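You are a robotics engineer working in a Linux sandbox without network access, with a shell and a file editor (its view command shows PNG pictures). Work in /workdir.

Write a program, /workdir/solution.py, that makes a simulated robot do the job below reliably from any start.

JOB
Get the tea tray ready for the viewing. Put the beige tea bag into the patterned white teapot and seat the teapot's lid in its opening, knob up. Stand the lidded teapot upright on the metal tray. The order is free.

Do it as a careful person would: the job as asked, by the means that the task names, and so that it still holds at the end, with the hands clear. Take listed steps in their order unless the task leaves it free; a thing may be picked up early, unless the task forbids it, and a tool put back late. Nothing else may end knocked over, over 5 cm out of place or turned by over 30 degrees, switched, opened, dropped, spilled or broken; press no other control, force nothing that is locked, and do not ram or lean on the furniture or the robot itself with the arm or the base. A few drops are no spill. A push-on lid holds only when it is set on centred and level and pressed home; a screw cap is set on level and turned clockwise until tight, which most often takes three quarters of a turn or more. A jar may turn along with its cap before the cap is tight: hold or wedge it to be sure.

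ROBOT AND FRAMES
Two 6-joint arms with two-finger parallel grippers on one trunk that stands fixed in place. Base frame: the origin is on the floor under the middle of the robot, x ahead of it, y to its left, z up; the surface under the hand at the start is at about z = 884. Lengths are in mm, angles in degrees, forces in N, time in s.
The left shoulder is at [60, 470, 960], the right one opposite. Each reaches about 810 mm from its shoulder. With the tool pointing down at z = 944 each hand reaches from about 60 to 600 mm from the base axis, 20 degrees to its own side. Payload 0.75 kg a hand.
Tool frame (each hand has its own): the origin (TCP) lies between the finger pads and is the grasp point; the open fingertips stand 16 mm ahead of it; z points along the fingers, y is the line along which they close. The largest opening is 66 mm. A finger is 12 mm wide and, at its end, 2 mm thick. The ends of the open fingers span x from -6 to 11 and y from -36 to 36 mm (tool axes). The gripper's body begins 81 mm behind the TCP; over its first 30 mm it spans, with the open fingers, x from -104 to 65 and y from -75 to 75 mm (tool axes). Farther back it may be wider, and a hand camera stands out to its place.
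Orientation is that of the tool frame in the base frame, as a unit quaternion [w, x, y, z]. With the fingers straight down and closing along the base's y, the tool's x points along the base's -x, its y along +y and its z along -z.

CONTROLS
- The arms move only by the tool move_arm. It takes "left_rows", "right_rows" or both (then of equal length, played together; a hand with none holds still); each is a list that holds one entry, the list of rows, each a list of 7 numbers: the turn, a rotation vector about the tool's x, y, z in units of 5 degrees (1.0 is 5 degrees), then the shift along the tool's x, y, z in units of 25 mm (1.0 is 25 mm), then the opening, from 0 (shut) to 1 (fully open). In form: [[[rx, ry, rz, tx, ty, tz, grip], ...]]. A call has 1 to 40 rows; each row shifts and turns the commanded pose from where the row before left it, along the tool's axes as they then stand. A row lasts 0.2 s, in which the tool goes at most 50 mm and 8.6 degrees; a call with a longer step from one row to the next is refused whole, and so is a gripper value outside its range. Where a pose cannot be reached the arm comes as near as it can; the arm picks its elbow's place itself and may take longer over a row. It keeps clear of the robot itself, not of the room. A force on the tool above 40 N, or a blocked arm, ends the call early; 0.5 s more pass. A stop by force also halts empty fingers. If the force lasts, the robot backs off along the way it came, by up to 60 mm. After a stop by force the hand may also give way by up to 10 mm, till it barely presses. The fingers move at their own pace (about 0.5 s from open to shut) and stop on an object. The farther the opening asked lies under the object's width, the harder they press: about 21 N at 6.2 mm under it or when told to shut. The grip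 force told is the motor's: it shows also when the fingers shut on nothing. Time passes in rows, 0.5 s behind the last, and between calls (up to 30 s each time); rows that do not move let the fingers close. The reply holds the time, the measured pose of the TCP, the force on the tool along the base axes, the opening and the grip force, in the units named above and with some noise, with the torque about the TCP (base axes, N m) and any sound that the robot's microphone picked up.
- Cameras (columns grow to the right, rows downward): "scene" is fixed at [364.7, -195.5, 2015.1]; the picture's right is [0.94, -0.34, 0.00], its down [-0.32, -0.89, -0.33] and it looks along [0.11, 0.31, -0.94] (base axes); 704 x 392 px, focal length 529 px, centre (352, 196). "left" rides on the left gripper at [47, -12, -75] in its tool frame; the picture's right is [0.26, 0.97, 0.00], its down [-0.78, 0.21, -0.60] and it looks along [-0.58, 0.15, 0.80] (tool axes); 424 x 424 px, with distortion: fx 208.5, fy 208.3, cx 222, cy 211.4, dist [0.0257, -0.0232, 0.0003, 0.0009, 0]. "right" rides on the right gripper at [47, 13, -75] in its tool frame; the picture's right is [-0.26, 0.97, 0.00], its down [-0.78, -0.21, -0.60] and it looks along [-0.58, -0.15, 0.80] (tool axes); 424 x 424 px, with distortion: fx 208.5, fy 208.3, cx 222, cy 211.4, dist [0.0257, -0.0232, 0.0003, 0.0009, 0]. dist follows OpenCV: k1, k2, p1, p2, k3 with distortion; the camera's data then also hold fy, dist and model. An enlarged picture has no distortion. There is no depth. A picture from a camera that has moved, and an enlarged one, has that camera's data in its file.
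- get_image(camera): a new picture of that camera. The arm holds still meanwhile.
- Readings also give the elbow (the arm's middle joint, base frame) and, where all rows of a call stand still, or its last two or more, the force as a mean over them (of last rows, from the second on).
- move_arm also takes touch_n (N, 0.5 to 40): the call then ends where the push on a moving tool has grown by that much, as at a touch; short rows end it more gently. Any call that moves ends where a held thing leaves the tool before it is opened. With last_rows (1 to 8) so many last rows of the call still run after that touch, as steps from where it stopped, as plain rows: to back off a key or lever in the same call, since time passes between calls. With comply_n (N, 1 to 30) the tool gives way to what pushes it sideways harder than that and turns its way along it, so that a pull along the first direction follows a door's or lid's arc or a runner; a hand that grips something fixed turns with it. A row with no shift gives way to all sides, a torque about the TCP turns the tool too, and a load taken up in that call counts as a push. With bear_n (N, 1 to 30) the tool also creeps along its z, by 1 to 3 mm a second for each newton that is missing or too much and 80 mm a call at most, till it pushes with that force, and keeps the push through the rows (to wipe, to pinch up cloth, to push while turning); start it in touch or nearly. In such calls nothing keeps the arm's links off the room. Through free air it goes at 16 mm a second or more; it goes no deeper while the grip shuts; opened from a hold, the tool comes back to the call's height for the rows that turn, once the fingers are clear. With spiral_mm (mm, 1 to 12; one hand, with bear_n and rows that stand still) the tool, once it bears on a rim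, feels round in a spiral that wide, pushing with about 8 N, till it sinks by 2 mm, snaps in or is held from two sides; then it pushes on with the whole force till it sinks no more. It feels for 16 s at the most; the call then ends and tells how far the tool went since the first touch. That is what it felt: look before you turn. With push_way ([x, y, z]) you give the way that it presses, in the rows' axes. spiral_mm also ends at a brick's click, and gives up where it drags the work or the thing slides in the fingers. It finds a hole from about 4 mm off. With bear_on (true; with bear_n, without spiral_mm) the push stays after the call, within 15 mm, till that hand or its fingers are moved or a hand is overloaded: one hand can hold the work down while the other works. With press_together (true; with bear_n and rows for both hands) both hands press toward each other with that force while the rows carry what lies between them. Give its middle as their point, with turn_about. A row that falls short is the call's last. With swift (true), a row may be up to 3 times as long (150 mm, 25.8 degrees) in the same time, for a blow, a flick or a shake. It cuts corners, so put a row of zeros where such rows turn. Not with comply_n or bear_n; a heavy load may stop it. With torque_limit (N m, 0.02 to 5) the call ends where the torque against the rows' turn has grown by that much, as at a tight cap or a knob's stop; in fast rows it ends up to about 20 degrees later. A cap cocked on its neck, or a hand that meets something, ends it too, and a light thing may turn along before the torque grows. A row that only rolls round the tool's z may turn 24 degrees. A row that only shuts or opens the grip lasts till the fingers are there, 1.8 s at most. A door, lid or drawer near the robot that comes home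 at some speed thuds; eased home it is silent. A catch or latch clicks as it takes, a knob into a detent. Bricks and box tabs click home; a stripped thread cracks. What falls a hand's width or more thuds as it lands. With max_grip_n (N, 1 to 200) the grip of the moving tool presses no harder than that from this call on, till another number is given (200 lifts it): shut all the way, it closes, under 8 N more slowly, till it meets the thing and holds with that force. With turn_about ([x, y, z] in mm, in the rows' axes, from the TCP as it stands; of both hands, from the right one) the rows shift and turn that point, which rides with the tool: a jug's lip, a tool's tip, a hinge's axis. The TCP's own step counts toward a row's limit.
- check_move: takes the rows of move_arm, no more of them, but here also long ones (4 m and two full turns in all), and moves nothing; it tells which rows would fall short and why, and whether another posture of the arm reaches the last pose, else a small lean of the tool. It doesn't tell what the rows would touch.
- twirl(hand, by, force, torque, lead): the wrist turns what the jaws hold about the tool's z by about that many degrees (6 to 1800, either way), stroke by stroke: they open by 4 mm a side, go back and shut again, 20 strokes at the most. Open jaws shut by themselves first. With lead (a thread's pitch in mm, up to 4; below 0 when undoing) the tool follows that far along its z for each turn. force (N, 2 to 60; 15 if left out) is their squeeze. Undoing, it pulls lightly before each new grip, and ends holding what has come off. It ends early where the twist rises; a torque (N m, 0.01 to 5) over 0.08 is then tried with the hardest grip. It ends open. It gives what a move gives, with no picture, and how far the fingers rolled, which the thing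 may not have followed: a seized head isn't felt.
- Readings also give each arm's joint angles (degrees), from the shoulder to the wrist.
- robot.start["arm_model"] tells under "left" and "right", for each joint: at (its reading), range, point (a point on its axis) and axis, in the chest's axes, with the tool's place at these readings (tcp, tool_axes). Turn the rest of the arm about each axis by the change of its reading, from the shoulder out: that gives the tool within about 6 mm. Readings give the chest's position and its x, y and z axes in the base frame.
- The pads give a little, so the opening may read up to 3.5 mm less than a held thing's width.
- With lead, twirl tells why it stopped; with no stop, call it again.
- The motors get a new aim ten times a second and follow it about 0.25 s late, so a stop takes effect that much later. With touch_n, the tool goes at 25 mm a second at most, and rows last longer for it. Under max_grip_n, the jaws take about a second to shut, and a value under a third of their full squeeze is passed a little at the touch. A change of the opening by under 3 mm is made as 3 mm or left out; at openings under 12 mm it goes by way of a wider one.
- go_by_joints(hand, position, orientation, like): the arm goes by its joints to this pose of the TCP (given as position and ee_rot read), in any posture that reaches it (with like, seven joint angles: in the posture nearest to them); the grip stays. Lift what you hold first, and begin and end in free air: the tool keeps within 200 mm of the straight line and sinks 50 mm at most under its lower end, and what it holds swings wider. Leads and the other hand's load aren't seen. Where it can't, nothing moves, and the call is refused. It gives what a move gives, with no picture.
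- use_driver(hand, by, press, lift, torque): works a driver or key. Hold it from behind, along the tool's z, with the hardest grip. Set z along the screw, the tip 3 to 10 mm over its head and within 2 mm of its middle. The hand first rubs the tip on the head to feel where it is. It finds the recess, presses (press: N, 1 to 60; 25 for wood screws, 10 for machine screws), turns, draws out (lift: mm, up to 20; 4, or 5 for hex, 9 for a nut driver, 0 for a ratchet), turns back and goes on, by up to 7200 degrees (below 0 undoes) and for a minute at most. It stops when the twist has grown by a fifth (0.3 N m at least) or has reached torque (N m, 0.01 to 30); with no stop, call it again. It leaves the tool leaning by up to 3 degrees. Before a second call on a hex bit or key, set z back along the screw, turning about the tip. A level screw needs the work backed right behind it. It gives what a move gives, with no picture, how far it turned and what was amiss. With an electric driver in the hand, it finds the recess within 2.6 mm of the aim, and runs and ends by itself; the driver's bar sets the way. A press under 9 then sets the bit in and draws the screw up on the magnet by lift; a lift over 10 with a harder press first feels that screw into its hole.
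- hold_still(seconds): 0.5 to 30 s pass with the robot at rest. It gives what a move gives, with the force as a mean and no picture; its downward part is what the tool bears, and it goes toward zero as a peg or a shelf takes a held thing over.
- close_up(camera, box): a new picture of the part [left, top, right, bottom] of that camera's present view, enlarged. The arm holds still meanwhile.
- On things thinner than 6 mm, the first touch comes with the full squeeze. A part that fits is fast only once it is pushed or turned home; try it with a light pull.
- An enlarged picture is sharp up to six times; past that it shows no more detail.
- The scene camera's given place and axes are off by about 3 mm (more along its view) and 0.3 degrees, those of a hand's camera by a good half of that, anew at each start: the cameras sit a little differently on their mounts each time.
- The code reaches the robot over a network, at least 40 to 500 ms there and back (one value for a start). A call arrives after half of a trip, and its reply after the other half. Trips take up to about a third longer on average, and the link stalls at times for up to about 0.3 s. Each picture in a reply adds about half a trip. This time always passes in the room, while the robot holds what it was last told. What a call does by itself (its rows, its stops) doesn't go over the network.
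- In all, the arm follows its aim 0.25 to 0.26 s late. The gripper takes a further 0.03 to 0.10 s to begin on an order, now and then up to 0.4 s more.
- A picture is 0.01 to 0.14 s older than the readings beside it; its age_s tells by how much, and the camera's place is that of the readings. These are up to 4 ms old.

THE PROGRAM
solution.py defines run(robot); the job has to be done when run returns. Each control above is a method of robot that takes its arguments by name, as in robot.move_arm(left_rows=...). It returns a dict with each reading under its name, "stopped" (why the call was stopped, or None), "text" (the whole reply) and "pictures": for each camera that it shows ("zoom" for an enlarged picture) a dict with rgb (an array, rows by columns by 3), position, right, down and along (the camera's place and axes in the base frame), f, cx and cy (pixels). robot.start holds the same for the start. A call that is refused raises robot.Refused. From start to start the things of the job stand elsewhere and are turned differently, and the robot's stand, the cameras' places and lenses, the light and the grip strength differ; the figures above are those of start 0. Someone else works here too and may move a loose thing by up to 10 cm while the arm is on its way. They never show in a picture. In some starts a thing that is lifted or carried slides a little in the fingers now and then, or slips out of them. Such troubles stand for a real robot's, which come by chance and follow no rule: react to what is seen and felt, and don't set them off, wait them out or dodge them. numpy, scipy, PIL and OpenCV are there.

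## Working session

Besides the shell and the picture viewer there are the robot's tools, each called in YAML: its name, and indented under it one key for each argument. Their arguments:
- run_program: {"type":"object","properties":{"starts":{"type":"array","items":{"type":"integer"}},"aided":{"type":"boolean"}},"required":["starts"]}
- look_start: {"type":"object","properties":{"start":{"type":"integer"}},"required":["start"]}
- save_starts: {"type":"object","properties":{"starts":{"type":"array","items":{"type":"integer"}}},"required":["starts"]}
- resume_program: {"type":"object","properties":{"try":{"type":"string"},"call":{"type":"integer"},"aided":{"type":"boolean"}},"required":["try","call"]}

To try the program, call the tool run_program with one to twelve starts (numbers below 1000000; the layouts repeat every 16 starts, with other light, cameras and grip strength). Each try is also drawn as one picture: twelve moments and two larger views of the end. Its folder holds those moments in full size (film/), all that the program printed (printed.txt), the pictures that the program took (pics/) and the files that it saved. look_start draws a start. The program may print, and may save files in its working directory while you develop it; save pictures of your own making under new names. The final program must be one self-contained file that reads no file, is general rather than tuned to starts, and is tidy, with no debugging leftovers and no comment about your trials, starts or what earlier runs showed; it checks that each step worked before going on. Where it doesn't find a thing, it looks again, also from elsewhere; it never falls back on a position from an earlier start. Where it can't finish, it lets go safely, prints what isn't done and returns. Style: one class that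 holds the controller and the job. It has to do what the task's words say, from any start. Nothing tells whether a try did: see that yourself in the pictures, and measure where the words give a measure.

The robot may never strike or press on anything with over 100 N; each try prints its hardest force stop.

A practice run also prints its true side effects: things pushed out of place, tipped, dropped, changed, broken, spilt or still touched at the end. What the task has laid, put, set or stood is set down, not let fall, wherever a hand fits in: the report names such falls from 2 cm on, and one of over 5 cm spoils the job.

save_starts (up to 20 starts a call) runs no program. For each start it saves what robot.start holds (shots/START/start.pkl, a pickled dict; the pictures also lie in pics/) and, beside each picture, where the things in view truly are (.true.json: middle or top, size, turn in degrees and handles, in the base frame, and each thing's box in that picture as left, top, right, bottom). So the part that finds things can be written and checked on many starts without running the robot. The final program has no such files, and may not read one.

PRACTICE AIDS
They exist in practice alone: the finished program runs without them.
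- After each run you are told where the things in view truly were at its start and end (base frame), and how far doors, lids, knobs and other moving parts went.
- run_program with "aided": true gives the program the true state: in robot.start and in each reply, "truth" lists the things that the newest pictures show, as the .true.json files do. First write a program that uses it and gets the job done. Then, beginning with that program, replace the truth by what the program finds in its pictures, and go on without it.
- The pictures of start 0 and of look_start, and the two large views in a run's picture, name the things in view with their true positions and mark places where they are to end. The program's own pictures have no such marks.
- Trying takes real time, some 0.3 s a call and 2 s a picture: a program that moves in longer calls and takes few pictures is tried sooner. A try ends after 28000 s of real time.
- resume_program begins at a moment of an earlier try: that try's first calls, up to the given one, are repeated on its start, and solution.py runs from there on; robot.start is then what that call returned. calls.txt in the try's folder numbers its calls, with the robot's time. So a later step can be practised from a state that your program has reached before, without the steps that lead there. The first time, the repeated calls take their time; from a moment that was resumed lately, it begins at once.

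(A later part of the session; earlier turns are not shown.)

```bash
cd /workdir && cat sight.py things.py
```

```text
    # ---- pictures

    @staticmethod
    def as_view(picture, camera):
        axes = np.array([picture["right"], picture["down"], picture["along"]], float).T
        rgb = np.ascontiguousarray(picture["rgb"], np.uint8)
        return SimpleNamespace(camera=camera, eye=np.array(picture["position"], float), f=picture["f"],
                               axes=Rotation.from_matrix(axes).as_matrix(), rgb=rgb.astype(np.float32),
                               centre=np.array([picture["cx"], picture["cy"]]) - 0.5,
                               grey=cv2.cvtColor(rgb, cv2.COLOR_RGB2GRAY).astype(np.float32))

    def view(self, camera, point=None, reach=None):
        """A new picture, enlarged to show reach mm all round the point if one is given."""
        whole = self.as_view(self.robot.start["pictures"][camera], camera)
        size = np.array(whole.grey.shape[::-1])
        box = np.r_[0, 0, size]
        if camera in SIDES:
            whole.joints = self.joints(camera)
            self.place_view(whole)
        if point is not None:
            half = size / 2 * np.clip(2 * reach * whole.f / np.linalg.norm(point - whole.eye) / size[1], 1 / 6, 1)
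            middle = np.clip(self.project(whole, point), half, size - half)
            box = np.r_[middle - half, middle + half].round()
        return self.close_up(camera, box)

    def close_up(self, camera, box=HAND_VIEW):
        view = self.as_view(self.call("close_up", camera=camera, box=[int(v) for v in box])["pictures"]["zoom"], camera)
        view.free = self.free_of_fingers(view)
        if camera in SIDES:
            R = view.axes @ self.mount[camera].axes.T
            view.joints = self.inverse(camera, view.eye - R @ self.mount[camera].eye, R)
            self.place_view(view)
        return view

    @staticmethod
    def free_of_fingers(view):
        """A map that is 0 on and beside the black fingers, which unlike shadows reach into a hand's picture from its edge."""
        dark = np.pad((view.grey < 0.25 * np.percentile(view.grey, 90)) & (view.camera in SIDES), 1, constant_values=True)
        patches = cv2.connectedComponents(np.uint8(dark))[1]
        return cv2.erode(np.float32(patches != patches[0, 0])[1:-1, 1:-1], np.ones((5, 5)))

    def place_view(self, view):
        mount = self.mount[view.camera]
        view.pose = p, R = self.true_pose(view.camera, view.joints)
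        view.eye, view.axes = p + R @ (mount.eye + mount.shift), R @ mount.axes

    @staticmethod
    def project(view, points):
        d = (points - view.eye) @ view.axes
        return d[..., :2] / np.maximum(d[..., 2:], 1e-3) * view.f + view.centre

    @staticmethod
    def sample(image, pixels):
        """The image at these pixels; NaN outside of it."""
        flat = np.clip(pixels, -9, 9999).astype(np.float32).reshape(-1, pixels.shape[-2], 2)
        values = cv2.remap(image, flat[..., 0], flat[..., 1], cv2.INTER_LINEAR, borderValue=(math.nan,) * 4)
        return values.reshape(pixels.shape[:-1] + image.shape[2:])

    @staticmethod
    def lattice(reach, step):
        steps = step * np.arange(-round(reach / step), round(reach / step) + 1)
        return np.stack(np.meshgrid(steps, steps, [0.0]), axis=-1)[:, :, 0]

    # ---- outlines in pictures

    def outline(self, view, shape, at, lean=np.eye(3), gap=3.0):
        """The edges of a turned shape as the view sees them: points and outward ways, in the shape's own axes."""
        eye = lean.T @ (view.eye - at)
        rings = np.array(shape.smooth + shape.sharp)
        points, ways = [], []
        for i, (radius, height, bead) in enumerate(rings):
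            count = max(int(2 * np.pi * (radius + bead) / gap), 24)
            spoke = self.way(np.arange(count) * 360 / count)
            ring = radius * spoke + height * UP
            outward = self.unit(np.cross(np.cross(UP, spoke), eye - ring))
            ring += bead * outward
            support = np.c_[np.linalg.norm(outward[:, :2], axis=1), outward[:, 2], np.ones(count)] @ rings.T
            hiding = (rings[:, 0] > 10) & ((rings[:, 1] > height) | (i < len(shape.smooth)))
            seen = ~np.any(support[:, hiding] > support[:, [i]] + 0.15, axis=1)
            points.append(ring[seen])
            ways.append(outward[seen])
        return np.vstack(points), np.vstack(ways)

    def tray_outline(self, yaw):
        quarter = self.way(np.array([0] * 8 + [22, 45, 68] + [90] * 12))
        points = TRAY_CORNER * quarter + np.r_[TRAY_SIZE - TRAY_CORNER, 0.6 * TRAY_RIM]
        points[:8, 1] *= (np.arange(8) + 0.5) / 8
        points[11:, 0] *= (np.arange(12) + 0.5) / 12
        mirrors = np.array([[x, y, 1] for x in (-1, 1) for y in (-1, 1)])[:, None]
        return [(part * mirrors).reshape(-1, 3) @ self.about_z(yaw).T for part in (points, quarter)]

    def across(self, view, points, outward):
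        """Pixels of an outline's points and their outward ways in the picture."""
        at = self.project(view, points)
        return at, self.unit(self.project(view, points + 0.1 * outward) - at)

    @staticmethod
    def grain(view, blur, signed=False, faint=0.4):
        """The way of every brightness slope that is more than faint, as a complex number; squared unless signed."""
        grey = cv2.GaussianBlur(view.grey, (0, 0), 0.8)
        slope = (cv2.Sobel(grey, -1, 1, 0) + 1j * cv2.Sobel(grey, -1, 0, 1)) / 8
        field = (slope / np.hypot(np.abs(slope), 2 * np.median(np.abs(slope)) + faint)) ** (2 - signed)
        field *= 1 if signed else view.free
        return cv2.GaussianBlur(np.dstack([field.real, field.imag]).astype(np.float32), (0, 0), max(blur, 0.3))

    def agreement(self, view, grain, points, outward, shifts=np.zeros((1, 3)), signed=False):
        """How well the grain runs along an outline, for each of its shifts: about 0 by chance, 1 at best."""
        normal = (self.across(view, points, outward)[1] @ [1, 1j]) ** (2 - signed)
        field = np.nan_to_num(self.sample(grain, self.project(view, points + shifts[:, None])))
        return (field[..., 0] @ normal.real + field[..., 1] @ normal.imag) / len(points)

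    def seek(self, view, shape, near, reach, step, plane=np.eye(3), lean=np.eye(3)):
        """Places for a shape within reach of a point, as (score, place) with the best first."""
        grain = self.grain(view, 0.4 * step * view.f / np.linalg.norm(near - view.eye), shape.signed)
        cell = self.lattice(min(7 * step, reach), step).reshape(-1, 3) @ plane.T
        found = []
        for middle in near + self.lattice(reach, 15 * step + 0.1).reshape(-1, 3) @ plane.T:
            if np.isfinite(self.sample(view.grey, self.project(view, middle + cell[:, None] + 40 * UP))).any():
                points, outward = (part @ lean.T for part in self.outline(view, shape, middle, lean, 5.0))
                score = self.agreement(view, grain, middle + points, outward, cell, shape.signed)
                found.append((score.max(), middle + cell[score.argmax()]))
        found.sort(key=lambda pair: -pair[0])
        return [(score, at) for i, (score, at) in enumerate(found[:40])
                if all(np.linalg.norm(at - other) > 30 for _, other in found[:i])]

    def edges(self, view, points, outward, reach, signed):
        """Seeks the strongest edge across each point; if signed, one that is brighter on its outer side."""
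        at, normal = self.across(view, points, outward)
        along = normal[:, ::-1] * [-1, 1]
        steps = np.arange(-reach - 2, reach + 2.01, 0.5)
        rays = at[:, None] + steps[:, None] * normal[:, None]
        profile = np.mean([self.sample(view.grey, rays + k * along[:, None]) for k in range(-2, 3)], axis=0)
        slope = np.nan_to_num(2 * gaussian_filter1d(profile, 2.0, axis=1, order=1, mode="nearest"))
        slope = slope if signed else np.abs(slope)
        best = slope[:, 4:-4].argmax(axis=1) + 4
        before, peak, after = (slope[np.arange(len(best)), best + k] for k in (-1, 0, 1))
        offset = steps[best] + 0.5 * np.clip(0.5 * (before - after) / np.minimum(before - 2 * peak + after, -1e-6), -1, 1)
        free = self.sample(view.free, rays[:, 3:-3]).min(axis=1) > (-1 if signed else 0.5)
        return at + offset[:, None] * normal, normal, free & (peak > 0.6)

    def fit_outline(self, view, outline, firmness, signed, reaches):
        """Fits outline(x) -> (points, outward ways) to the picture's edges. Gives x and the share that agrees."""
        x = np.zeros(len(firmness))
        for reach in reaches:
            found, normal, used = self.edges(view, *outline(x), reach, signed)

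            def gaps(x):
                return np.sum((self.project(view, outline(x)[0]) - found) * normal, axis=1)

            def misfit(x):
                gap = gaps(x)[used]
                return np.r_[0.4 * np.sign(gap) * np.sqrt(np.log1p((gap / 0.4) ** 2)), x * firmness]

            x = least_squares(misfit, x, max_nfev=20).x
        return x, np.mean(used & (np.abs(gaps(x)) < 0.7))

    def fit(self, view, shape, at, lean=np.eye(3), rise=0.05, tilt=0.05, reaches=(6, 4, 2, 2)):
        """Fits a turned shape; rise and tilt hold its height and lean back. It tilts about its first sharp ring."""
        points, outward = self.outline(view, shape, at, lean, 2.0)
        pivot = shape.sharp[0][1] * UP

        def pose(x):
            R = self.turn([x[3], x[4], 0]) @ lean
            return at + x[:3] + (lean - R) @ pivot, R

        def placed(x):
            p, R = pose(x)
            return p + points @ R.T, outward @ R.T

        x, share = self.fit_outline(view, placed, np.array([1e-3, 1e-3, rise, tilt, tilt]), shape.signed, reaches)
        p, R = pose(x)
        score = self.agreement(view, self.grain(view, 0.8, shape.signed), *placed(x), signed=shape.signed)[0]
        glare = np.mean(self.sample(cv2.erode(view.grey, np.ones((5, 5))), self.project(view, placed(x)[0])) > 245)
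        return SimpleNamespace(at=p, lean=R, top=p + R @ pivot, share=share, score=score / max(1 - glare, 0.6))

    def pinpoint(self, view, shape, near, reach):
        """The best fit of an upright shape within reach of a point; a hand's distance from it is sought, too."""
        if view.camera == "scene":
            for span, step in ((reach, 3.0), (5, 1.0)):
                near = (self.seek(view, shape, near, span, step) or [(0, near)])[0][1]
            return self.fit(view, shape, near, rise=3.0, tilt=3.0)
        ray = self.unit(view.eye - near - shape.sharp[0][1] * UP)
        across = self.unit(np.cross(ray, view.axes[:, 1]))
        plane = np.c_[across, np.cross(ray, across), ray]
        starts = [at for nearer in np.linspace(-1, 1, 9) * min(reach, 24)
                  for _, rough in self.seek(view, shape, near + nearer * ray, reach, 3.0, plane)[:1]
                  for _, at in self.seek(view, shape, rough, 7, 1.0, plane)]
        best = max((self.fit(view, shape, at) for at in starts + [near]), key=lambda fit: fit.share + fit.score)
        return max(best, self.fit(view, shape, best.at, best.lean), key=lambda fit: fit.share + fit.score)

    def find_mount(self, view):
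        """Finds how the camera truly sits on the hand from the outline of the open fingertips."""
        points, edge, outward = [], [], []
        for side in (-1, 1):
            for back in range(2, 26, 2):
                points.append([-1.5 - 0.33 * back, side * (33 + 0.085 * back), 15.2 - back])
                edge.append([0.33, -0.085 * side, 1])
                outward.append([-1, 0, 0])
            for x in range(7):
                points.append([0.5 + x, side * 33, 15.2])
                edge.append([1, 0, 0])
                outward.append([0, 0, 1])
        mount = self.mount[view.camera]
        own = SimpleNamespace(**{**vars(view), "eye": mount.eye, "axes": mount.axes})
        across = self.unit(np.cross(edge, points - mount.eye))
        across *= np.sign(np.sum(across * outward, axis=1, keepdims=True))
        shift, share = self.fit_outline(own, lambda x: (points - x, across), np.full(3, 1e-3), True, (14, 8, 3, 3))
        if share > 0.8 and np.linalg.norm(shift) < 12:
            mount.shift = shift
            self.place_view(view)

    # ---- things in pictures

    def beyond_tray(self, points, tray=None):
        """How far points lie beyond the tray's flat, along its length and its width."""
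        tray = tray or self.tray
        return np.abs((points[..., :2] - tray.at[:2]) @ self.about_z(tray.yaw)[:2, :2]) - TRAY_FLAT

    def at_a_cup(self, points):
        return np.any([np.linalg.norm((points - cup)[..., :2], axis=-1) < 75 for cup in self.tray.cups], axis=0)

    def off_the_pot(self, points):
        return np.linalg.norm((points - self.pot.at)[..., :2], axis=-1) > 45

    def on_bare_counter(self, points):
        return self.off_the_pot(points) & (self.beyond_tray(points).max(axis=-1) > 25)

    def floor_under(self, point):
        return COUNTER_Z + TRAY_FLOOR * (self.beyond_tray(point).max() < 0)

    def is_white(self, view, point):
        grey = self.sample(view.grey, self.project(view, point + self.lattice(18, 3.0)))
        return bool(np.percentile(np.nan_to_num(grey), 20) > 0.55 * np.percentile(view.grey, 80))

    @staticmethod
    def peaks(score, places, least, apart):
        """A map's peaks as (score, place), with the best first."""
        found = (score > least) & (score == cv2.dilate(score, np.ones((apart, apart))))
        return sorted(zip(score[found], places[found]), key=lambda pair: -pair[0])

    def around(self, image, radius):
        """Twelve copies of a map, shifted so that each shows one of the neighbours at that radius."""
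        spokes = (radius * self.way(np.arange(0, 360, 30))[:, :2]).round().astype(int)
        return np.array([np.roll(image, spoke, (0, 1)) for spoke in spokes])

    def spout_holes(self, view, near, reach):
        """The places under dark dots with a bright lip, as the spout's mouth is."""
        places = near + self.lattice(reach + 7, 1.0)
        pixels = self.project(view, places + POT_HEIGHT * UP)
        grey = np.nan_to_num(self.sample(cv2.GaussianBlur(view.grey, (0, 0), 0.6), pixels))
        lip = np.sort(np.max([self.around(grey, radius) for radius in (3.2, 4.6, 6)], axis=0), axis=0)[1]
        depth = (lip - 1.3 * cv2.blur(grey, (3, 3))) / np.percentile(view.grey, 80)
        return [at for _, at in self.peaks(depth[7:-7, 7:-7], places[7:-7, 7:-7], 0.3, 15)]

    def seek_pot(self, view, near, reach):
        found = self.seek(view, OPEN_POT, near, reach, 4.0)[:2]
        return self.seek(view, LIDDED_POT, near, reach, 3.0)[:3] + found if self.bag_in else found

    def measure_pot(self, view, near):
        """The open or lidded pot near a point, as a body at the right distance from a spout's mouth, or None."""
        holes = self.spout_holes(view, near, 110 + SPOUT_OUT)[:8]
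        places = np.reshape(np.reshape(holes, (-1, 1, 3)) + SPOUT_OUT * self.way(np.arange(360.0)), (-1, 3))
        for shape, least in ((OPEN_POT, 0.8), (LIDDED_POT, 0.22))[:1 + self.bag_in] if holes else ():
            grain = self.grain(view, 1.5 * view.f / np.linalg.norm(near - view.eye), shape.signed)
            points, outward = self.outline(view, shape, near)
            score = self.agreement(view, grain, near + points, outward, places - near, shape.signed)
            best = np.argmax(score - 0.4 * self.at_a_cup(places))
            hole, at = holes[best // 360], places[best]
            fit = self.pinpoint(view, shape, np.r_[at[:2], self.floor_under(at)], 4)
            lidded = self.is_white(view, fit.top)
            if (fit.score > least and lidded == (shape is LIDDED_POT)
                    and abs(np.linalg.norm((fit.at - hole)[:2]) - SPOUT_OUT) < 7):
                at = np.r_[fit.at[:2], self.floor_under(at)]
                return SimpleNamespace(at=at, yaw=self.heading(at - hole), lidded=lidded,
                                       shut=lidded and not self.lid_gapes(view, at))
        return None

    def lid_gapes(self, view, at):
        """Whether a dark crescent of the mouth shows beside the lid; one that outlasts reseating is more likely a shadow."""
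        spokes = self.way(np.arange(0, 360, 5.0))[:, None] * np.arange(24, 37, 0.4)[:, None]
        grey = self.sample(view.grey, self.project(view, at + POT_HEIGHT * UP + spokes))
        banks = np.minimum(grey[:, :8].max(axis=1), grey[:, -12:].max(axis=1))[:, None]
        return np.sum((banks > 0.5 * np.median(np.nan_to_num(grey))) & (grey < 0.5 * banks)) > 12 + 5 * self.seatings

    def seek_lid(self, view, near, reach):
        found = [(score - 0.2 * (not self.on_bare_counter(at)), at) for score, at in self.seek(view, LID, near, reach, 3.0)
                 if self.off_the_pot(at) and not self.at_a_cup(at)]
        return sorted(found, key=lambda pair: -pair[0])

    def fit_underside(self, view, near):
        leans = [np.eye(3), *self.about_z(np.arange(0, 360, 10)) @ self.about_y(UNDERSIDE_TILT)]
        starts = [(score, at, lean) for lean in leans
                  for score, at in self.seek(view, UNDERSIDE, near + UNDERSIDE_HEIGHT * UP, 30, 1.0, lean=lean)[:1]]
        return [self.fit(view, UNDERSIDE, at, lean, 1.0, 0.2, (3, 2, 2))
                for _, at, lean in sorted(starts, key=lambda start: -start[0])[:4]]

    def measure_lid(self, view, near):
        """The lid at about this point, or None; if it lies overturned, the fit of its underside goes with it."""
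        near = np.r_[near[:2], self.floor_under(near)]
        upright = self.pinpoint(view, LID, near, 20)
        others = self.fit_underside(view, near) if upright.score + upright.share < 1.2 else []
        fit = max([upright] + [fit for fit in others if fit.score > 0.5 and fit.share > 0.42],
                  key=lambda fit: fit.score + fit.share)
        if fit.score > 0.33 and self.is_white(view, fit.top) and self.off_the_pot(fit.at):
            return SimpleNamespace(at=np.r_[fit.at[:2], self.floor_under(fit.at)], underside=None if fit is upright else fit)
        return None

    @staticmethod
    def yellowness(rgb):
        return (rgb[..., 0] - rgb[..., 2]) / (rgb.sum(axis=-1) + 60)

    def seek_bag(self, view, near, reach):
        """Places of bag-sized patches that are yellower than all round them, as (score, place) with the best first."""
        places = near + self.lattice(reach + 45, 3.0)
        rgb = self.sample(view.rgb, self.project(view, places + 8 * UP))
        lit = np.nan_to_num(rgb.max(axis=-1)) > 0.3 * np.percentile(view.grey, 90)
        yellow = cv2.blur(np.where(lit, self.yellowness(rgb), np.median(self.yellowness(view.rgb))), (7, 7))
        score = yellow - np.sort(self.around(yellow, 14), axis=0)[-2]
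        return self.peaks(np.where(self.on_bare_counter(places), score, 0), places, 0.008, 21)

    def measure_bag(self, view, near):
        """The place and heading of a bag that lies at about this point, or None."""
        rgb = self.sample(view.rgb, self.project(view, near + self.lattice(50, 1.0) + 8 * UP))
        lit = np.nan_to_num(rgb.max(axis=-1)) > 0.3 * np.percentile(view.grey, 90)
        if lit[42:59, 42:59].mean() < 0.7:
            return None
        ground = np.percentile(self.yellowness(rgb[lit]), 35)
        yellow = cv2.GaussianBlur(np.where(lit, self.yellowness(rgb) - ground, 0), (0, 0), 1.0)
        level = np.median(yellow[42:59, 42:59])
        patches = cv2.connectedComponents(cv2.morphologyEx(np.uint8(yellow > 0.6 * level), cv2.MORPH_OPEN, np.ones((7, 7))))[1]
        if not (0.035 < level < 0.3 and patches[50, 50]):
            return None
        patch, grey = np.uint8(patches == patches[50, 50]), np.nan_to_num(rgb.mean(axis=-1))
        round_it = cv2.dilate(patch, np.ones((21, 21))) > cv2.dilate(patch, np.ones((9, 9)))
        (x, y), sides, yaw = cv2.minAreaRect(cv2.findNonZero(patch))
        if (min(sides) > 16 and 26 < max(sides) < 62 and np.mean(yellow[round_it] > 0.5 * level) < 0.15
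                and np.mean(grey[round_it] > np.median(grey[patch > 0])) > 0.7):
            return SimpleNamespace(at=near + [x - 50, y - 50, 0], yaw=yaw)
        return None

    def yellow_at(self, view, point, radius):
        """The yellowness of the pixels within that radius of a point."""
        rows, columns = np.indices(view.grey.shape)
        x, y = self.project(view, point)
        inside = np.hypot(columns - x, rows - y) < radius * view.f / np.linalg.norm(point - view.eye)
        return cv2.GaussianBlur(self.yellowness(view.rgb), (0, 0), 1.0)[inside]

    def match_tray(self, view, near, reach, step, yaws):
        """The best score, place and heading for the tray's rim."""
        grain = self.grain(view, max(0.5 * step, 4) * view.f / np.linalg.norm(near - view.eye), faint=8.0)
        shifts = self.lattice(reach, step).reshape(-1, 3)
        best = -1, near, 0
        for yaw in yaws:
            points, outward = self.tray_outline(yaw)
            score = self.agreement(view, grain, near + points, outward, shifts)
            if score.max() > best[0]:
                best = score.max(), near + shifts[score.argmax()], yaw
        return best

    def seek_tray(self, view, near, reach):
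        return [self.match_tray(view, near, min(reach, 420), 10.0, range(0, 180, 5))[:2]]

    def measure_tray(self, view, near):
        """The tray at about this point, with the cups on it as columns of (place, radius, top), or None."""
        _, at, yaw = self.match_tray(view, near, 30, 6.0, range(0, 180, 3))
        score, at, yaw = self.match_tray(view, at, 9, 1.0, yaw + np.arange(-3, 3.1, 0.5))
        if score < 0.24:
            return None
        tray, top = SimpleNamespace(at=at, yaw=yaw, cups=[], columns=[]), COUNTER_Z + TRAY_FLOOR + CUP_HEIGHT
        others = [self.pot.at] if self.pot else []
        for score, cup in self.seek(view, CUP, at + TRAY_FLOOR * UP, 210, 2.0):
            apart = all(np.linalg.norm(cup - other) > 70 for other in others + tray.cups)
            if score > 0.5 and apart and self.beyond_tray(cup, tray).max() < 10:
                tray.cups.append(cup)
                tray.columns += [(cup, 44, top)] + [(handle, 11, top - 6) for handle in self.cup_handles(view, cup)]
        return tray

    def cup_handles(self, view, at):
        """Where a cup's handle may be: two edges run out from the cup there for a handle's length, and no farther."""
        grain = self.grain(view, 0.7, faint=1.0)
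        turns = self.about_z(np.arange(0, 360, 3))

        def edges(outs):
            points = np.array([[out, side, 48] for out in outs for side in (-6, 6)])
            return np.array([self.agreement(view, grain, at + points @ R.T, np.tile(R[:, 1], (len(points), 1)))[0]
                             for R in turns])

        score = edges(range(48, 63, 2)) - np.maximum(maximum_filter1d(edges(range(76, 100, 4)), 5, mode="wrap"), 0)
        likely = (score > 0.7 * score.max()) & (score == maximum_filter1d(score, 9, mode="wrap"))
        return at + 58 * turns[likely, :, 0]
```

```bash
cd /workdir && sed -n 1,350p job.py
```

```text
    # ---- choosing poses

    def obstacles(self, *names):
        """The cups and the named things as upright columns of (place, radius, top)."""
        columns = list(self.tray.columns)
        if "pot" in names:
            columns += [(self.pot.at + along * self.way(self.pot.yaw), radius, self.pot.at[2] + top)
                        for along, radius, top in POT_COLUMNS + ((0, 25, 121),) * self.pot.lidded]
        if "lid" in names and self.lid and not self.pot.lidded:
            columns.append((self.lid.at, 35, self.lid.at[2] + 32))
        return columns

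    @staticmethod
    def squeeze(room):
        """The cost of having only so much room."""
        return np.where(room > 3, 0.2 * np.maximum(30 - room, 0) ** 2 + 10 * np.maximum(9 - room, 0) ** 2, NEVER)

    def strain(self, hand, p, R):
        """The cost of poses near the joints' limits; a nearly straight elbow turns friction into false force."""
        error = self.belief[self.slot[hand]]
        q = self.inverse(hand, p - error[8:11], R) - error[:6]
        leeway = self.leeway(q)
        cost = 3 * np.maximum(12 - leeway, 0) + 0.15 * np.maximum(58 - q[..., 2], 0) ** 2
        return np.where((leeway > 3) & (q[..., 2] > 36), cost, NEVER)

    def crowding(self, p, R, width, columns):
        """The cost of the hand coming near the columns, or its body near the counter."""
        fingers = [[3 + x * (5 + 0.33 * back), y * (width / 2 + 3 + 0.42 * back), 16 - back]
                   for back in (0, 22, 44, 66, 88) for x in (-1, 1) for y in (-1, 1)]
        points = p[..., None, :] + np.vstack([HAND_BODY, fingers]) @ R.swapaxes(-1, -2)
        room = points[..., :len(HAND_BODY), 2].min(axis=-1) - COUNTER_Z
        for at, radius, top in columns:
            gap = np.maximum(np.linalg.norm((points - at)[..., :2], axis=-1) - radius, points[..., 2] - top)
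            room = np.minimum(room, gap.min(axis=-1))
        return 0.5 * np.maximum(25 - room, 0) ** 2

    def hardship(self, hand, R, tips, backs, columns, width, ahead=0.0):
        """The cost of each attitude for fingertips that stand so far back from the tips."""
        return sum(4 * self.strain(hand, p, R) + self.crowding(p, R, width, columns)
                   for p in (tip - R @ (FINGERTIP + [-ahead, 0, back]) for tip in tips for back in backs))

    def stances(self, hand, tips, backs, columns, width=40, most=45, roll=0, ahead=0.0):
        """The costs of attitudes that lean away from the shoulder, and these attitudes, by heading and lean."""
        aside, lean = np.arange(-90, 91, 7.5)[:, None], np.arange(0, most + 1, 3)
        R = self.attitude(self.heading(tips[0] - self.shoulder(hand)) + aside, lean, roll)
        return lean + 0.4 * np.abs(aside) + self.hardship(hand, R, tips, backs, columns, width, ahead), R

    def cheapest(self, cost, choices, what):
        self.require(cost.min() < NEVER, f"{what} is out of reach")
        return choices[np.unravel_index(cost.argmin(), cost.shape)]

    # ---- getting about

    def overhead(self, hand, p, R):
        """The pose raised to the height for free travel, and drawn in if that is out of reach."""
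        p = np.r_[p[:2], max(p[2], CLEAR_Z)]
        inward = self.way(self.heading(self.shoulder(hand) - p))
        for _ in range(20):
            if self.joints_for(hand, p, R)[2] > 45:
                break
            p = p + 10 * inward
        return p

    def rise(self, hand):
        p, R = self.true_pose(hand)
        if p[2] < CLEAR_Z - 25:
            self.line(hand, self.overhead(hand, p, R), R, 30)

    def travel(self, hand, p, R):
        """Goes over everything to a pose in free air."""
        self.rise(hand)
        top = self.overhead(hand, p, R)
        self.swing(hand, top, R)
        if np.linalg.norm(top - p) > 1:
            self.line(hand, p, R, 25)
        self.require(np.linalg.norm(self.true_pose(hand)[0] - p) < 35, f"the {hand} arm falls short of its aim")

    def back_off(self, hand, distance, step=15.0):
        p, R = self.true_pose(hand)
        self.line(hand, p - distance * R[:, 2], R, step)

    def park(self, *hands):
        for hand in hands:
            heading = 60 if hand == "left" else 0
            place = self.shoulder(hand) + 240 * self.way(heading) + 210 * UP
            if np.linalg.norm(self.true_pose(hand)[0] - place) > 60:
                self.travel(hand, place, self.attitude(heading))

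    def look_at(self, hand, point, back, roll=0, ahead=0.0):
        """Points the fingertips at a point from so far back, or the camera from farther off if need be."""
        for ahead, back in [ahead, back] + np.arange(0, 130, 12)[:, None] * [2, 1]:
            cost, R = self.stances(hand, [point], [back], self.obstacles("pot", "lid"), 66, 42, roll, ahead)
            if cost.min() < 90:
                break
        R = self.cheapest(cost, R, "a place to look from")
        self.travel(hand, point - R @ (FINGERTIP + [-ahead, 0, back]), R)

    # ---- finding things

    def nearer_hand(self, point):
        return min(SIDES, key=lambda hand: np.linalg.norm(point - self.shoulder(hand)))

    def may_be_at(self, point):
        """Whether a place is within reach, and not one where a closer look has found nothing."""
        return (np.linalg.norm(point - self.shoulder(self.nearer_hand(point))) < 790
                and all(np.linalg.norm(point - wrong) > 30 for wrong in self.mistaken))

    def lookouts(self, last, by_hand):
        """Ever more thorough looks: each is a camera, with the middle and the reach of what it is to search."""
        yield "scene", WORK_MIDDLE, 540
        for x, y in ((-110, 270), (-110, -270), (-110, 0), (170, 200), (170, -200)):
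            yield "scene", WORK_MIDDLE + [x, y, 0], 250
        for roll in (0, 50, -50) if last and by_hand else ():
            hand = self.nearer_hand(last.at)
            self.look_at(hand, last.at + POT_HEIGHT * UP, 90, roll, 50)
            yield hand, last.at, 150
        for hand, heading in (("left", 0), ("left", -30), ("left", -60), ("right", 60), ("right", 30)) * by_hand:
            self.park(*(other for other in SIDES if other != hand))
            below = np.r_[(self.shoulder(hand) + 320 * self.way(heading))[:2], COUNTER_Z]
            self.travel(hand, below + 245 * UP, self.attitude(heading))
            yield hand, below, 260

    def find(self, last, seek, measure, size, by_hand=True):
        """Looks for a thing where it last was, then everywhere; each likely place gets an enlarged picture."""
        last = last if last and self.may_be_at(last.at) else None
        found = last and measure(self.view("scene", last.at, size), last.at)
        if found:
            return SimpleNamespace(**vars(found), by_hand=False)
        for camera, middle, reach in self.lookouts(last, by_hand):
            for at in [at for _, at in seek(self.view(camera, middle, reach), middle, reach) if self.may_be_at(at)][:4]:
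                found = measure(self.view(camera, at, size), at)
                if found:
                    self.park(*SIDES)
                    return SimpleNamespace(**vars(found), by_hand=camera in SIDES)
        self.mistaken = []
        return None

    def require_there(self, there, name, place=None):
        """Counts a hand's close look that does not bear out a find, and notes the place to pass it over next time."""
        if not there:
            self.misses += 1
            self.mistaken += [] if place is None else [place]
        self.require(there, f"{name} is not where it was seen")

    def survey(self):
        self.park(*SIDES)
        tray = self.find(self.tray, self.seek_tray, self.measure_tray, 250)
        self.require(tray, "the tray is not to be seen")
        self.tray = tray
        pot = self.find(self.pot, self.seek_pot, self.measure_pot, 200)
        self.require(pot, "the teapot is not to be seen")
        self.pot = pot
        self.learn_from_scene("pot", pot.at, 30 if pot.by_hand else 2.5 if pot.lidded else 1.2)
        self.lid_seated = self.lid_seated and pot.shut
        self.ground += [pot.at, tray.at]

    def see_pot(self, hand, *reaches):
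        """Looks for the pot from where the hand is, and takes in what that tells of pot and arm; None if not seen."""
        view = self.close_up(hand)
        if self.opening[hand] == 1 and not self.mount[hand].shift.any():
            self.find_mount(view)
        shape, least = (LIDDED_POT, 0.3) if self.pot.lidded else (OPEN_POT, 0.42 if self.load else 0.7)
        for tries, reach in enumerate(reaches):
            fit = self.pinpoint(view, shape, self.pot.at, reach)
            if fit.share > 0.48 and fit.score > least + 0.1 * tries and not self.at_a_cup(fit.at):
                spread = [2, 2, 2, 3, 3] if self.pot.lidded else np.array([0.7, 0.7, 0.9, 0.7, 0.7]) / fit.share
                at = self.learn_from_hand(view, "pot", fit, self.floor_under(self.pot.at), spread)
                if at is not None:
                    self.pot.at = at
                    return view
        return None

    def calibrate(self, hand):
        """Learns how the arm and its camera truly stand from looks at the pot, which has to stay put meanwhile."""
        before, at, seen = (self.belief, self.doubt), self.pot.at, 0
        try:
            for back, roll in ((95, 0), (60, 45), (50, -30), (85, -15), (75, 20)):
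                if seen < 3:
                    self.look_at(hand, self.pot.at + POT_HEIGHT * UP, back, roll)
                    seen += bool(self.see_pot(hand, 45))
            self.survey()
            self.require(np.linalg.norm(self.pot.at - at) < 8, "the teapot was moved")
            self.require(seen, f"the {hand} hand does not see the teapot")
        except RuntimeError:
            self.belief, self.doubt = before
            raise
        self.calibrated.add(hand)

    def choose_hand(self, name, place, taking, placing):
        """The hand that best takes a thing and places it; failing that, one that can pass it on over the counter."""
        direct = min(SIDES, key=lambda hand: np.min(taking[hand] + placing[hand]))
        hand = direct if np.min(taking[direct] + placing[direct]) < 900 else min(SIDES, key=lambda hand: np.min(taking[hand]))
        if np.min(taking[hand]) >= NEVER:
            self.mistaken.append(place)
            raise RuntimeError(f"{name} seems to be out of reach")
        if hand not in self.calibrated:
            self.calibrate(hand)
        return hand

    # ---- the tea bag

    def bag_stances(self, hand):
        cost, R = self.stances(hand, [self.bag.at + 3 * UP], (0, 70), self.obstacles("pot", "lid"), 56, 27)
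        askew = (self.heading(R[..., 1]) - self.bag.yaw + 45) % 90 - 45
        return cost + 0.06 * askew**2, R

    def mouth_stances(self, hand):
        return self.stances(hand, [self.pot.at + POT_HEIGHT * UP], (-25, 30, 100), self.obstacles(), most=36)

    def holds_bag(self, hand):
        if 1.2 < self.reading[hand + "_grip_width"] < 15:
            return True
        view = self.close_up(hand)
        p, R = view.pose
        ground = np.median(self.yellowness(view.rgb[view.grey >= np.percentile(view.grey, 70)]))
        return np.percentile(self.yellow_at(view, p + R @ FINGERTIP, 16), 97) > ground + 0.11

    def bag_shows_inside(self):
        hand = min(self.calibrated, key=lambda hand: self.mouth_stances(hand)[0].min())
        self.park(*(other for other in SIDES if other != hand))
        for back, ahead in ((50, -12), (50, -42), (75, -25)):
            self.look_at(hand, self.pot.at + POT_HEIGHT * UP, back, ahead=ahead)
            view = self.see_pot(hand, 21, 110)
            if view:
                plain, yellowest = np.percentile(self.yellow_at(view, self.pot.at + POT_HEIGHT * UP, 25), [15, 98])
                if yellowest > plain + 0.13:
                    return True
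        return False

    def pick_up_bag(self, hand):
        for back, move in ((85, self.travel), (45, self.line)):
            R = self.cheapest(*self.bag_stances(hand), "the tea bag")
            move(hand, self.bag.at - back * R[:, 2], R)
            view = self.close_up(hand)
            seen = [self.measure_bag(view, at) for _, at in self.seek_bag(view, self.bag.at, 15)[:2]]
            self.require_there(any(seen), "the tea bag", self.bag.at)
            self.bag = next(filter(None, seen))
        self.ground.append(self.bag.at)
        R = self.cheapest(*self.bag_stances(hand), "the tea bag")
        self.grip(hand, 56)
        p = self.bag.at - R @ FINGERTIP
        self.settle(hand, p + 28 * UP, R, 2.5, 15)
        self.line(hand, p + 12 * UP, R, 6)
        self.require(self.touch_down(hand, p[2]), "the fingers do not meet the counter")
        self.grip(hand, 0)
        self.load = SimpleNamespace(name="bag", hand=hand, base=FINGERTIP, level=self.attitude(0, 30), front=UP)
        self.back_off(hand, 45)
        self.require(self.holds_bag(hand), "the tea bag is not in the fingers")

    def put_bag_in(self):
        bag = self.find(self.bag, self.seek_bag, self.measure_bag, 70, not self.bag_let_in)
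        if not bag and self.bag_let_in:
            self.bag_in = True
            return
        self.require(bag, "the tea bag is not to be seen")
        self.bag, self.bag_let_in = bag, False
        hand = self.choose_hand("the tea bag", bag.at, *({hand: stances(hand)[0].min() for hand in SIDES}
                                                         for stances in (self.bag_stances, self.mouth_stances)))
        self.pick_up_bag(hand)
        for _ in range(4):
            R, at = self.cheapest(*self.mouth_stances(hand), "the teapot"), self.pot.at
            self.travel(hand, at + POT_HEIGHT * UP - 105 * R[:, 2], R)
            self.require_there(self.see_pot(hand, 21, 110), "the teapot")
            if np.linalg.norm(self.pot.at - at) < 25:
                self.line(hand, self.pot.at + POT_HEIGHT * UP - 55 * R[:, 2], R)
                self.require_there(self.see_pot(hand, 21, 110), "the teapot")
                if np.linalg.norm(self.pot.at - at) < 25:
                    break
        self.require(self.holds_bag(hand), "the tea bag has slipped out")
        mouth, deep = self.pot.at + POT_HEIGHT * UP - R @ FINGERTIP, 30 * R[2, 2] ** 2
        self.settle(hand, mouth - 16 * R[:, 2], R, 1.5, 15)
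        for depth, width in ((deep, 22), (deep / 2, 36)):
            self.line(hand, mouth + depth * R[:, 2], R, 8)
            self.grip(hand, width)
        self.load, self.bag_let_in = None, True
        self.back_off(hand, 65)
        self.rise(hand)
        self.grip(hand, 66)
        self.bag_in = self.bag_shows_inside()

    # ---- the lid

    def knob_stances(self, hand):
        columns = self.obstacles() if self.pot.lidded else self.obstacles("pot")
        return self.stances(hand, [self.lid.at + (KNOB_HEIGHT - 6) * UP], (0, 75), columns, 36)

    def seat_stances(self, hand):
        knob = self.pot.at + (LID_SEAT + KNOB_HEIGHT - 6) * UP
        return self.stances(hand, [knob, knob + 45 * UP], (0, 40), self.obstacles(), 36)

    def holds_lid(self, hand):
        return 10 < self.reading[hand + "_grip_width"] < 18

    def pick_up_lid(self, hand):
        cost, R = self.knob_stances(hand)
        onward = np.minimum(self.seat_stances(hand)[0].min(axis=0), 900 + 2 * np.abs(3 * np.arange(cost.shape[1]) - 33))
        R, floor = self.cheapest(cost + onward, R, "the lid"), self.lid.at[2]
        for back, move in ((80, self.travel), (40, self.line)):
            move(hand, self.lid.at + KNOB_HEIGHT * UP - back * R[:, 2], R)
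            view = self.close_up(hand)
            fit = self.pinpoint(view, LID, self.lid.at, 30 if back == 80 else 10)
            self.require_there(fit.score > (0.15 if self.pot.lidded else 0.27), "the lid", self.lid.at)
            if self.pot.lidded or fit.share > 0.5 or back == 80:
                spread = np.array([0.6, 0.6, 1, 2, 2]) / max(fit.share, 0.1) ** 2
                at = None if self.pot.lidded else self.learn_from_hand(view, "lid", fit, floor, spread)
                self.lid.at = fit.at + KNOB_HEIGHT * (fit.lean[:, 2] - UP) if at is None else at
        self.grip(hand, 36)
        self.settle(hand, self.lid.at + KNOB_HEIGHT * UP - R @ PAD, R, 0.7, 10)
        self.grip(hand, 0)
        self.require(self.holds_lid(hand), "the lid's knob is not in the fingers")
        p, R = self.true_pose(hand)
        self.load = SimpleNamespace(name="lid", hand=hand, base=PAD - KNOB_HEIGHT * R[2], level=R, front=[-1, 0, 0])
        self.pot.lidded = False
        self.ground.append(self.lid.at)
        self.line(hand, p + 20 * UP, R, 8)

    def rim_stances(self, hand, rim, facing):
        """The costs of attitudes that close across an edge whose side faces that way, and these attitudes."""
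        R = self.attitude(np.arange(0, 360, 15)[:, None, None], np.arange(0, 46, 5)[:, None])
        R = R @ self.about_z(self.heading(np.cross(UP, facing) @ R) + [0, 180])
        cost = 400 * np.maximum(0.92 - np.abs(R[..., 1] @ facing), 0) + 100 * (1 + R[..., 2, 2])
        return cost + self.hardship(hand, R, [rim], (0, 60), self.obstacles("pot"), 40), R

    def turn_lid_over(self):
        """Pinches the overturned lid by its raised edge and lets it down with the knob's side up."""
        facing = self.lid.underside.lean[:, 2]
        uphill = self.unit(np.cross(np.cross(facing, UP), facing))
        rim = self.lid.underside.at + 29 * uphill - 4 * facing
        taking = {hand: self.rim_stances(hand, rim, facing)[0].min() for hand in SIDES}
        hand = self.choose_hand("the lid", self.lid.at, taking, dict.fromkeys(SIDES, 0))
        R = self.cheapest(*self.rim_stances(hand, rim, facing), "the lid")
        p = rim - R @ (FINGERTIP - [0, 0, 9])
        self.travel(hand, p - 50 * R[:, 2], R)
        self.grip(hand, 40)
        self.settle(hand, p, R, 1.5, 8)
        self.require(self.grip(hand, 0) > 2, "the lid's edge is not in the fingers")
        side = np.sign(R[:, 1] @ facing)
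        level = self.attitude(0, 66, -90 * side)
        foot = R.T @ (rim - 64 * uphill - p)
        self.load = SimpleNamespace(name="lid", hand=hand, base=foot - 30 * level[0], level=level, front=UP)
        self.line(hand, p + 30 * UP, R, 8)
        self.lay_down_load(hand)
        self.lid, self.load = None, None

    def see_held_lid(self, view):
        """Finds how the lid now hangs in the fingers."""
        p, R = view.pose
        lean = R @ self.load.level.T
        knob = p + R @ self.load.base + KNOB_HEIGHT * lean[:, 2]
```

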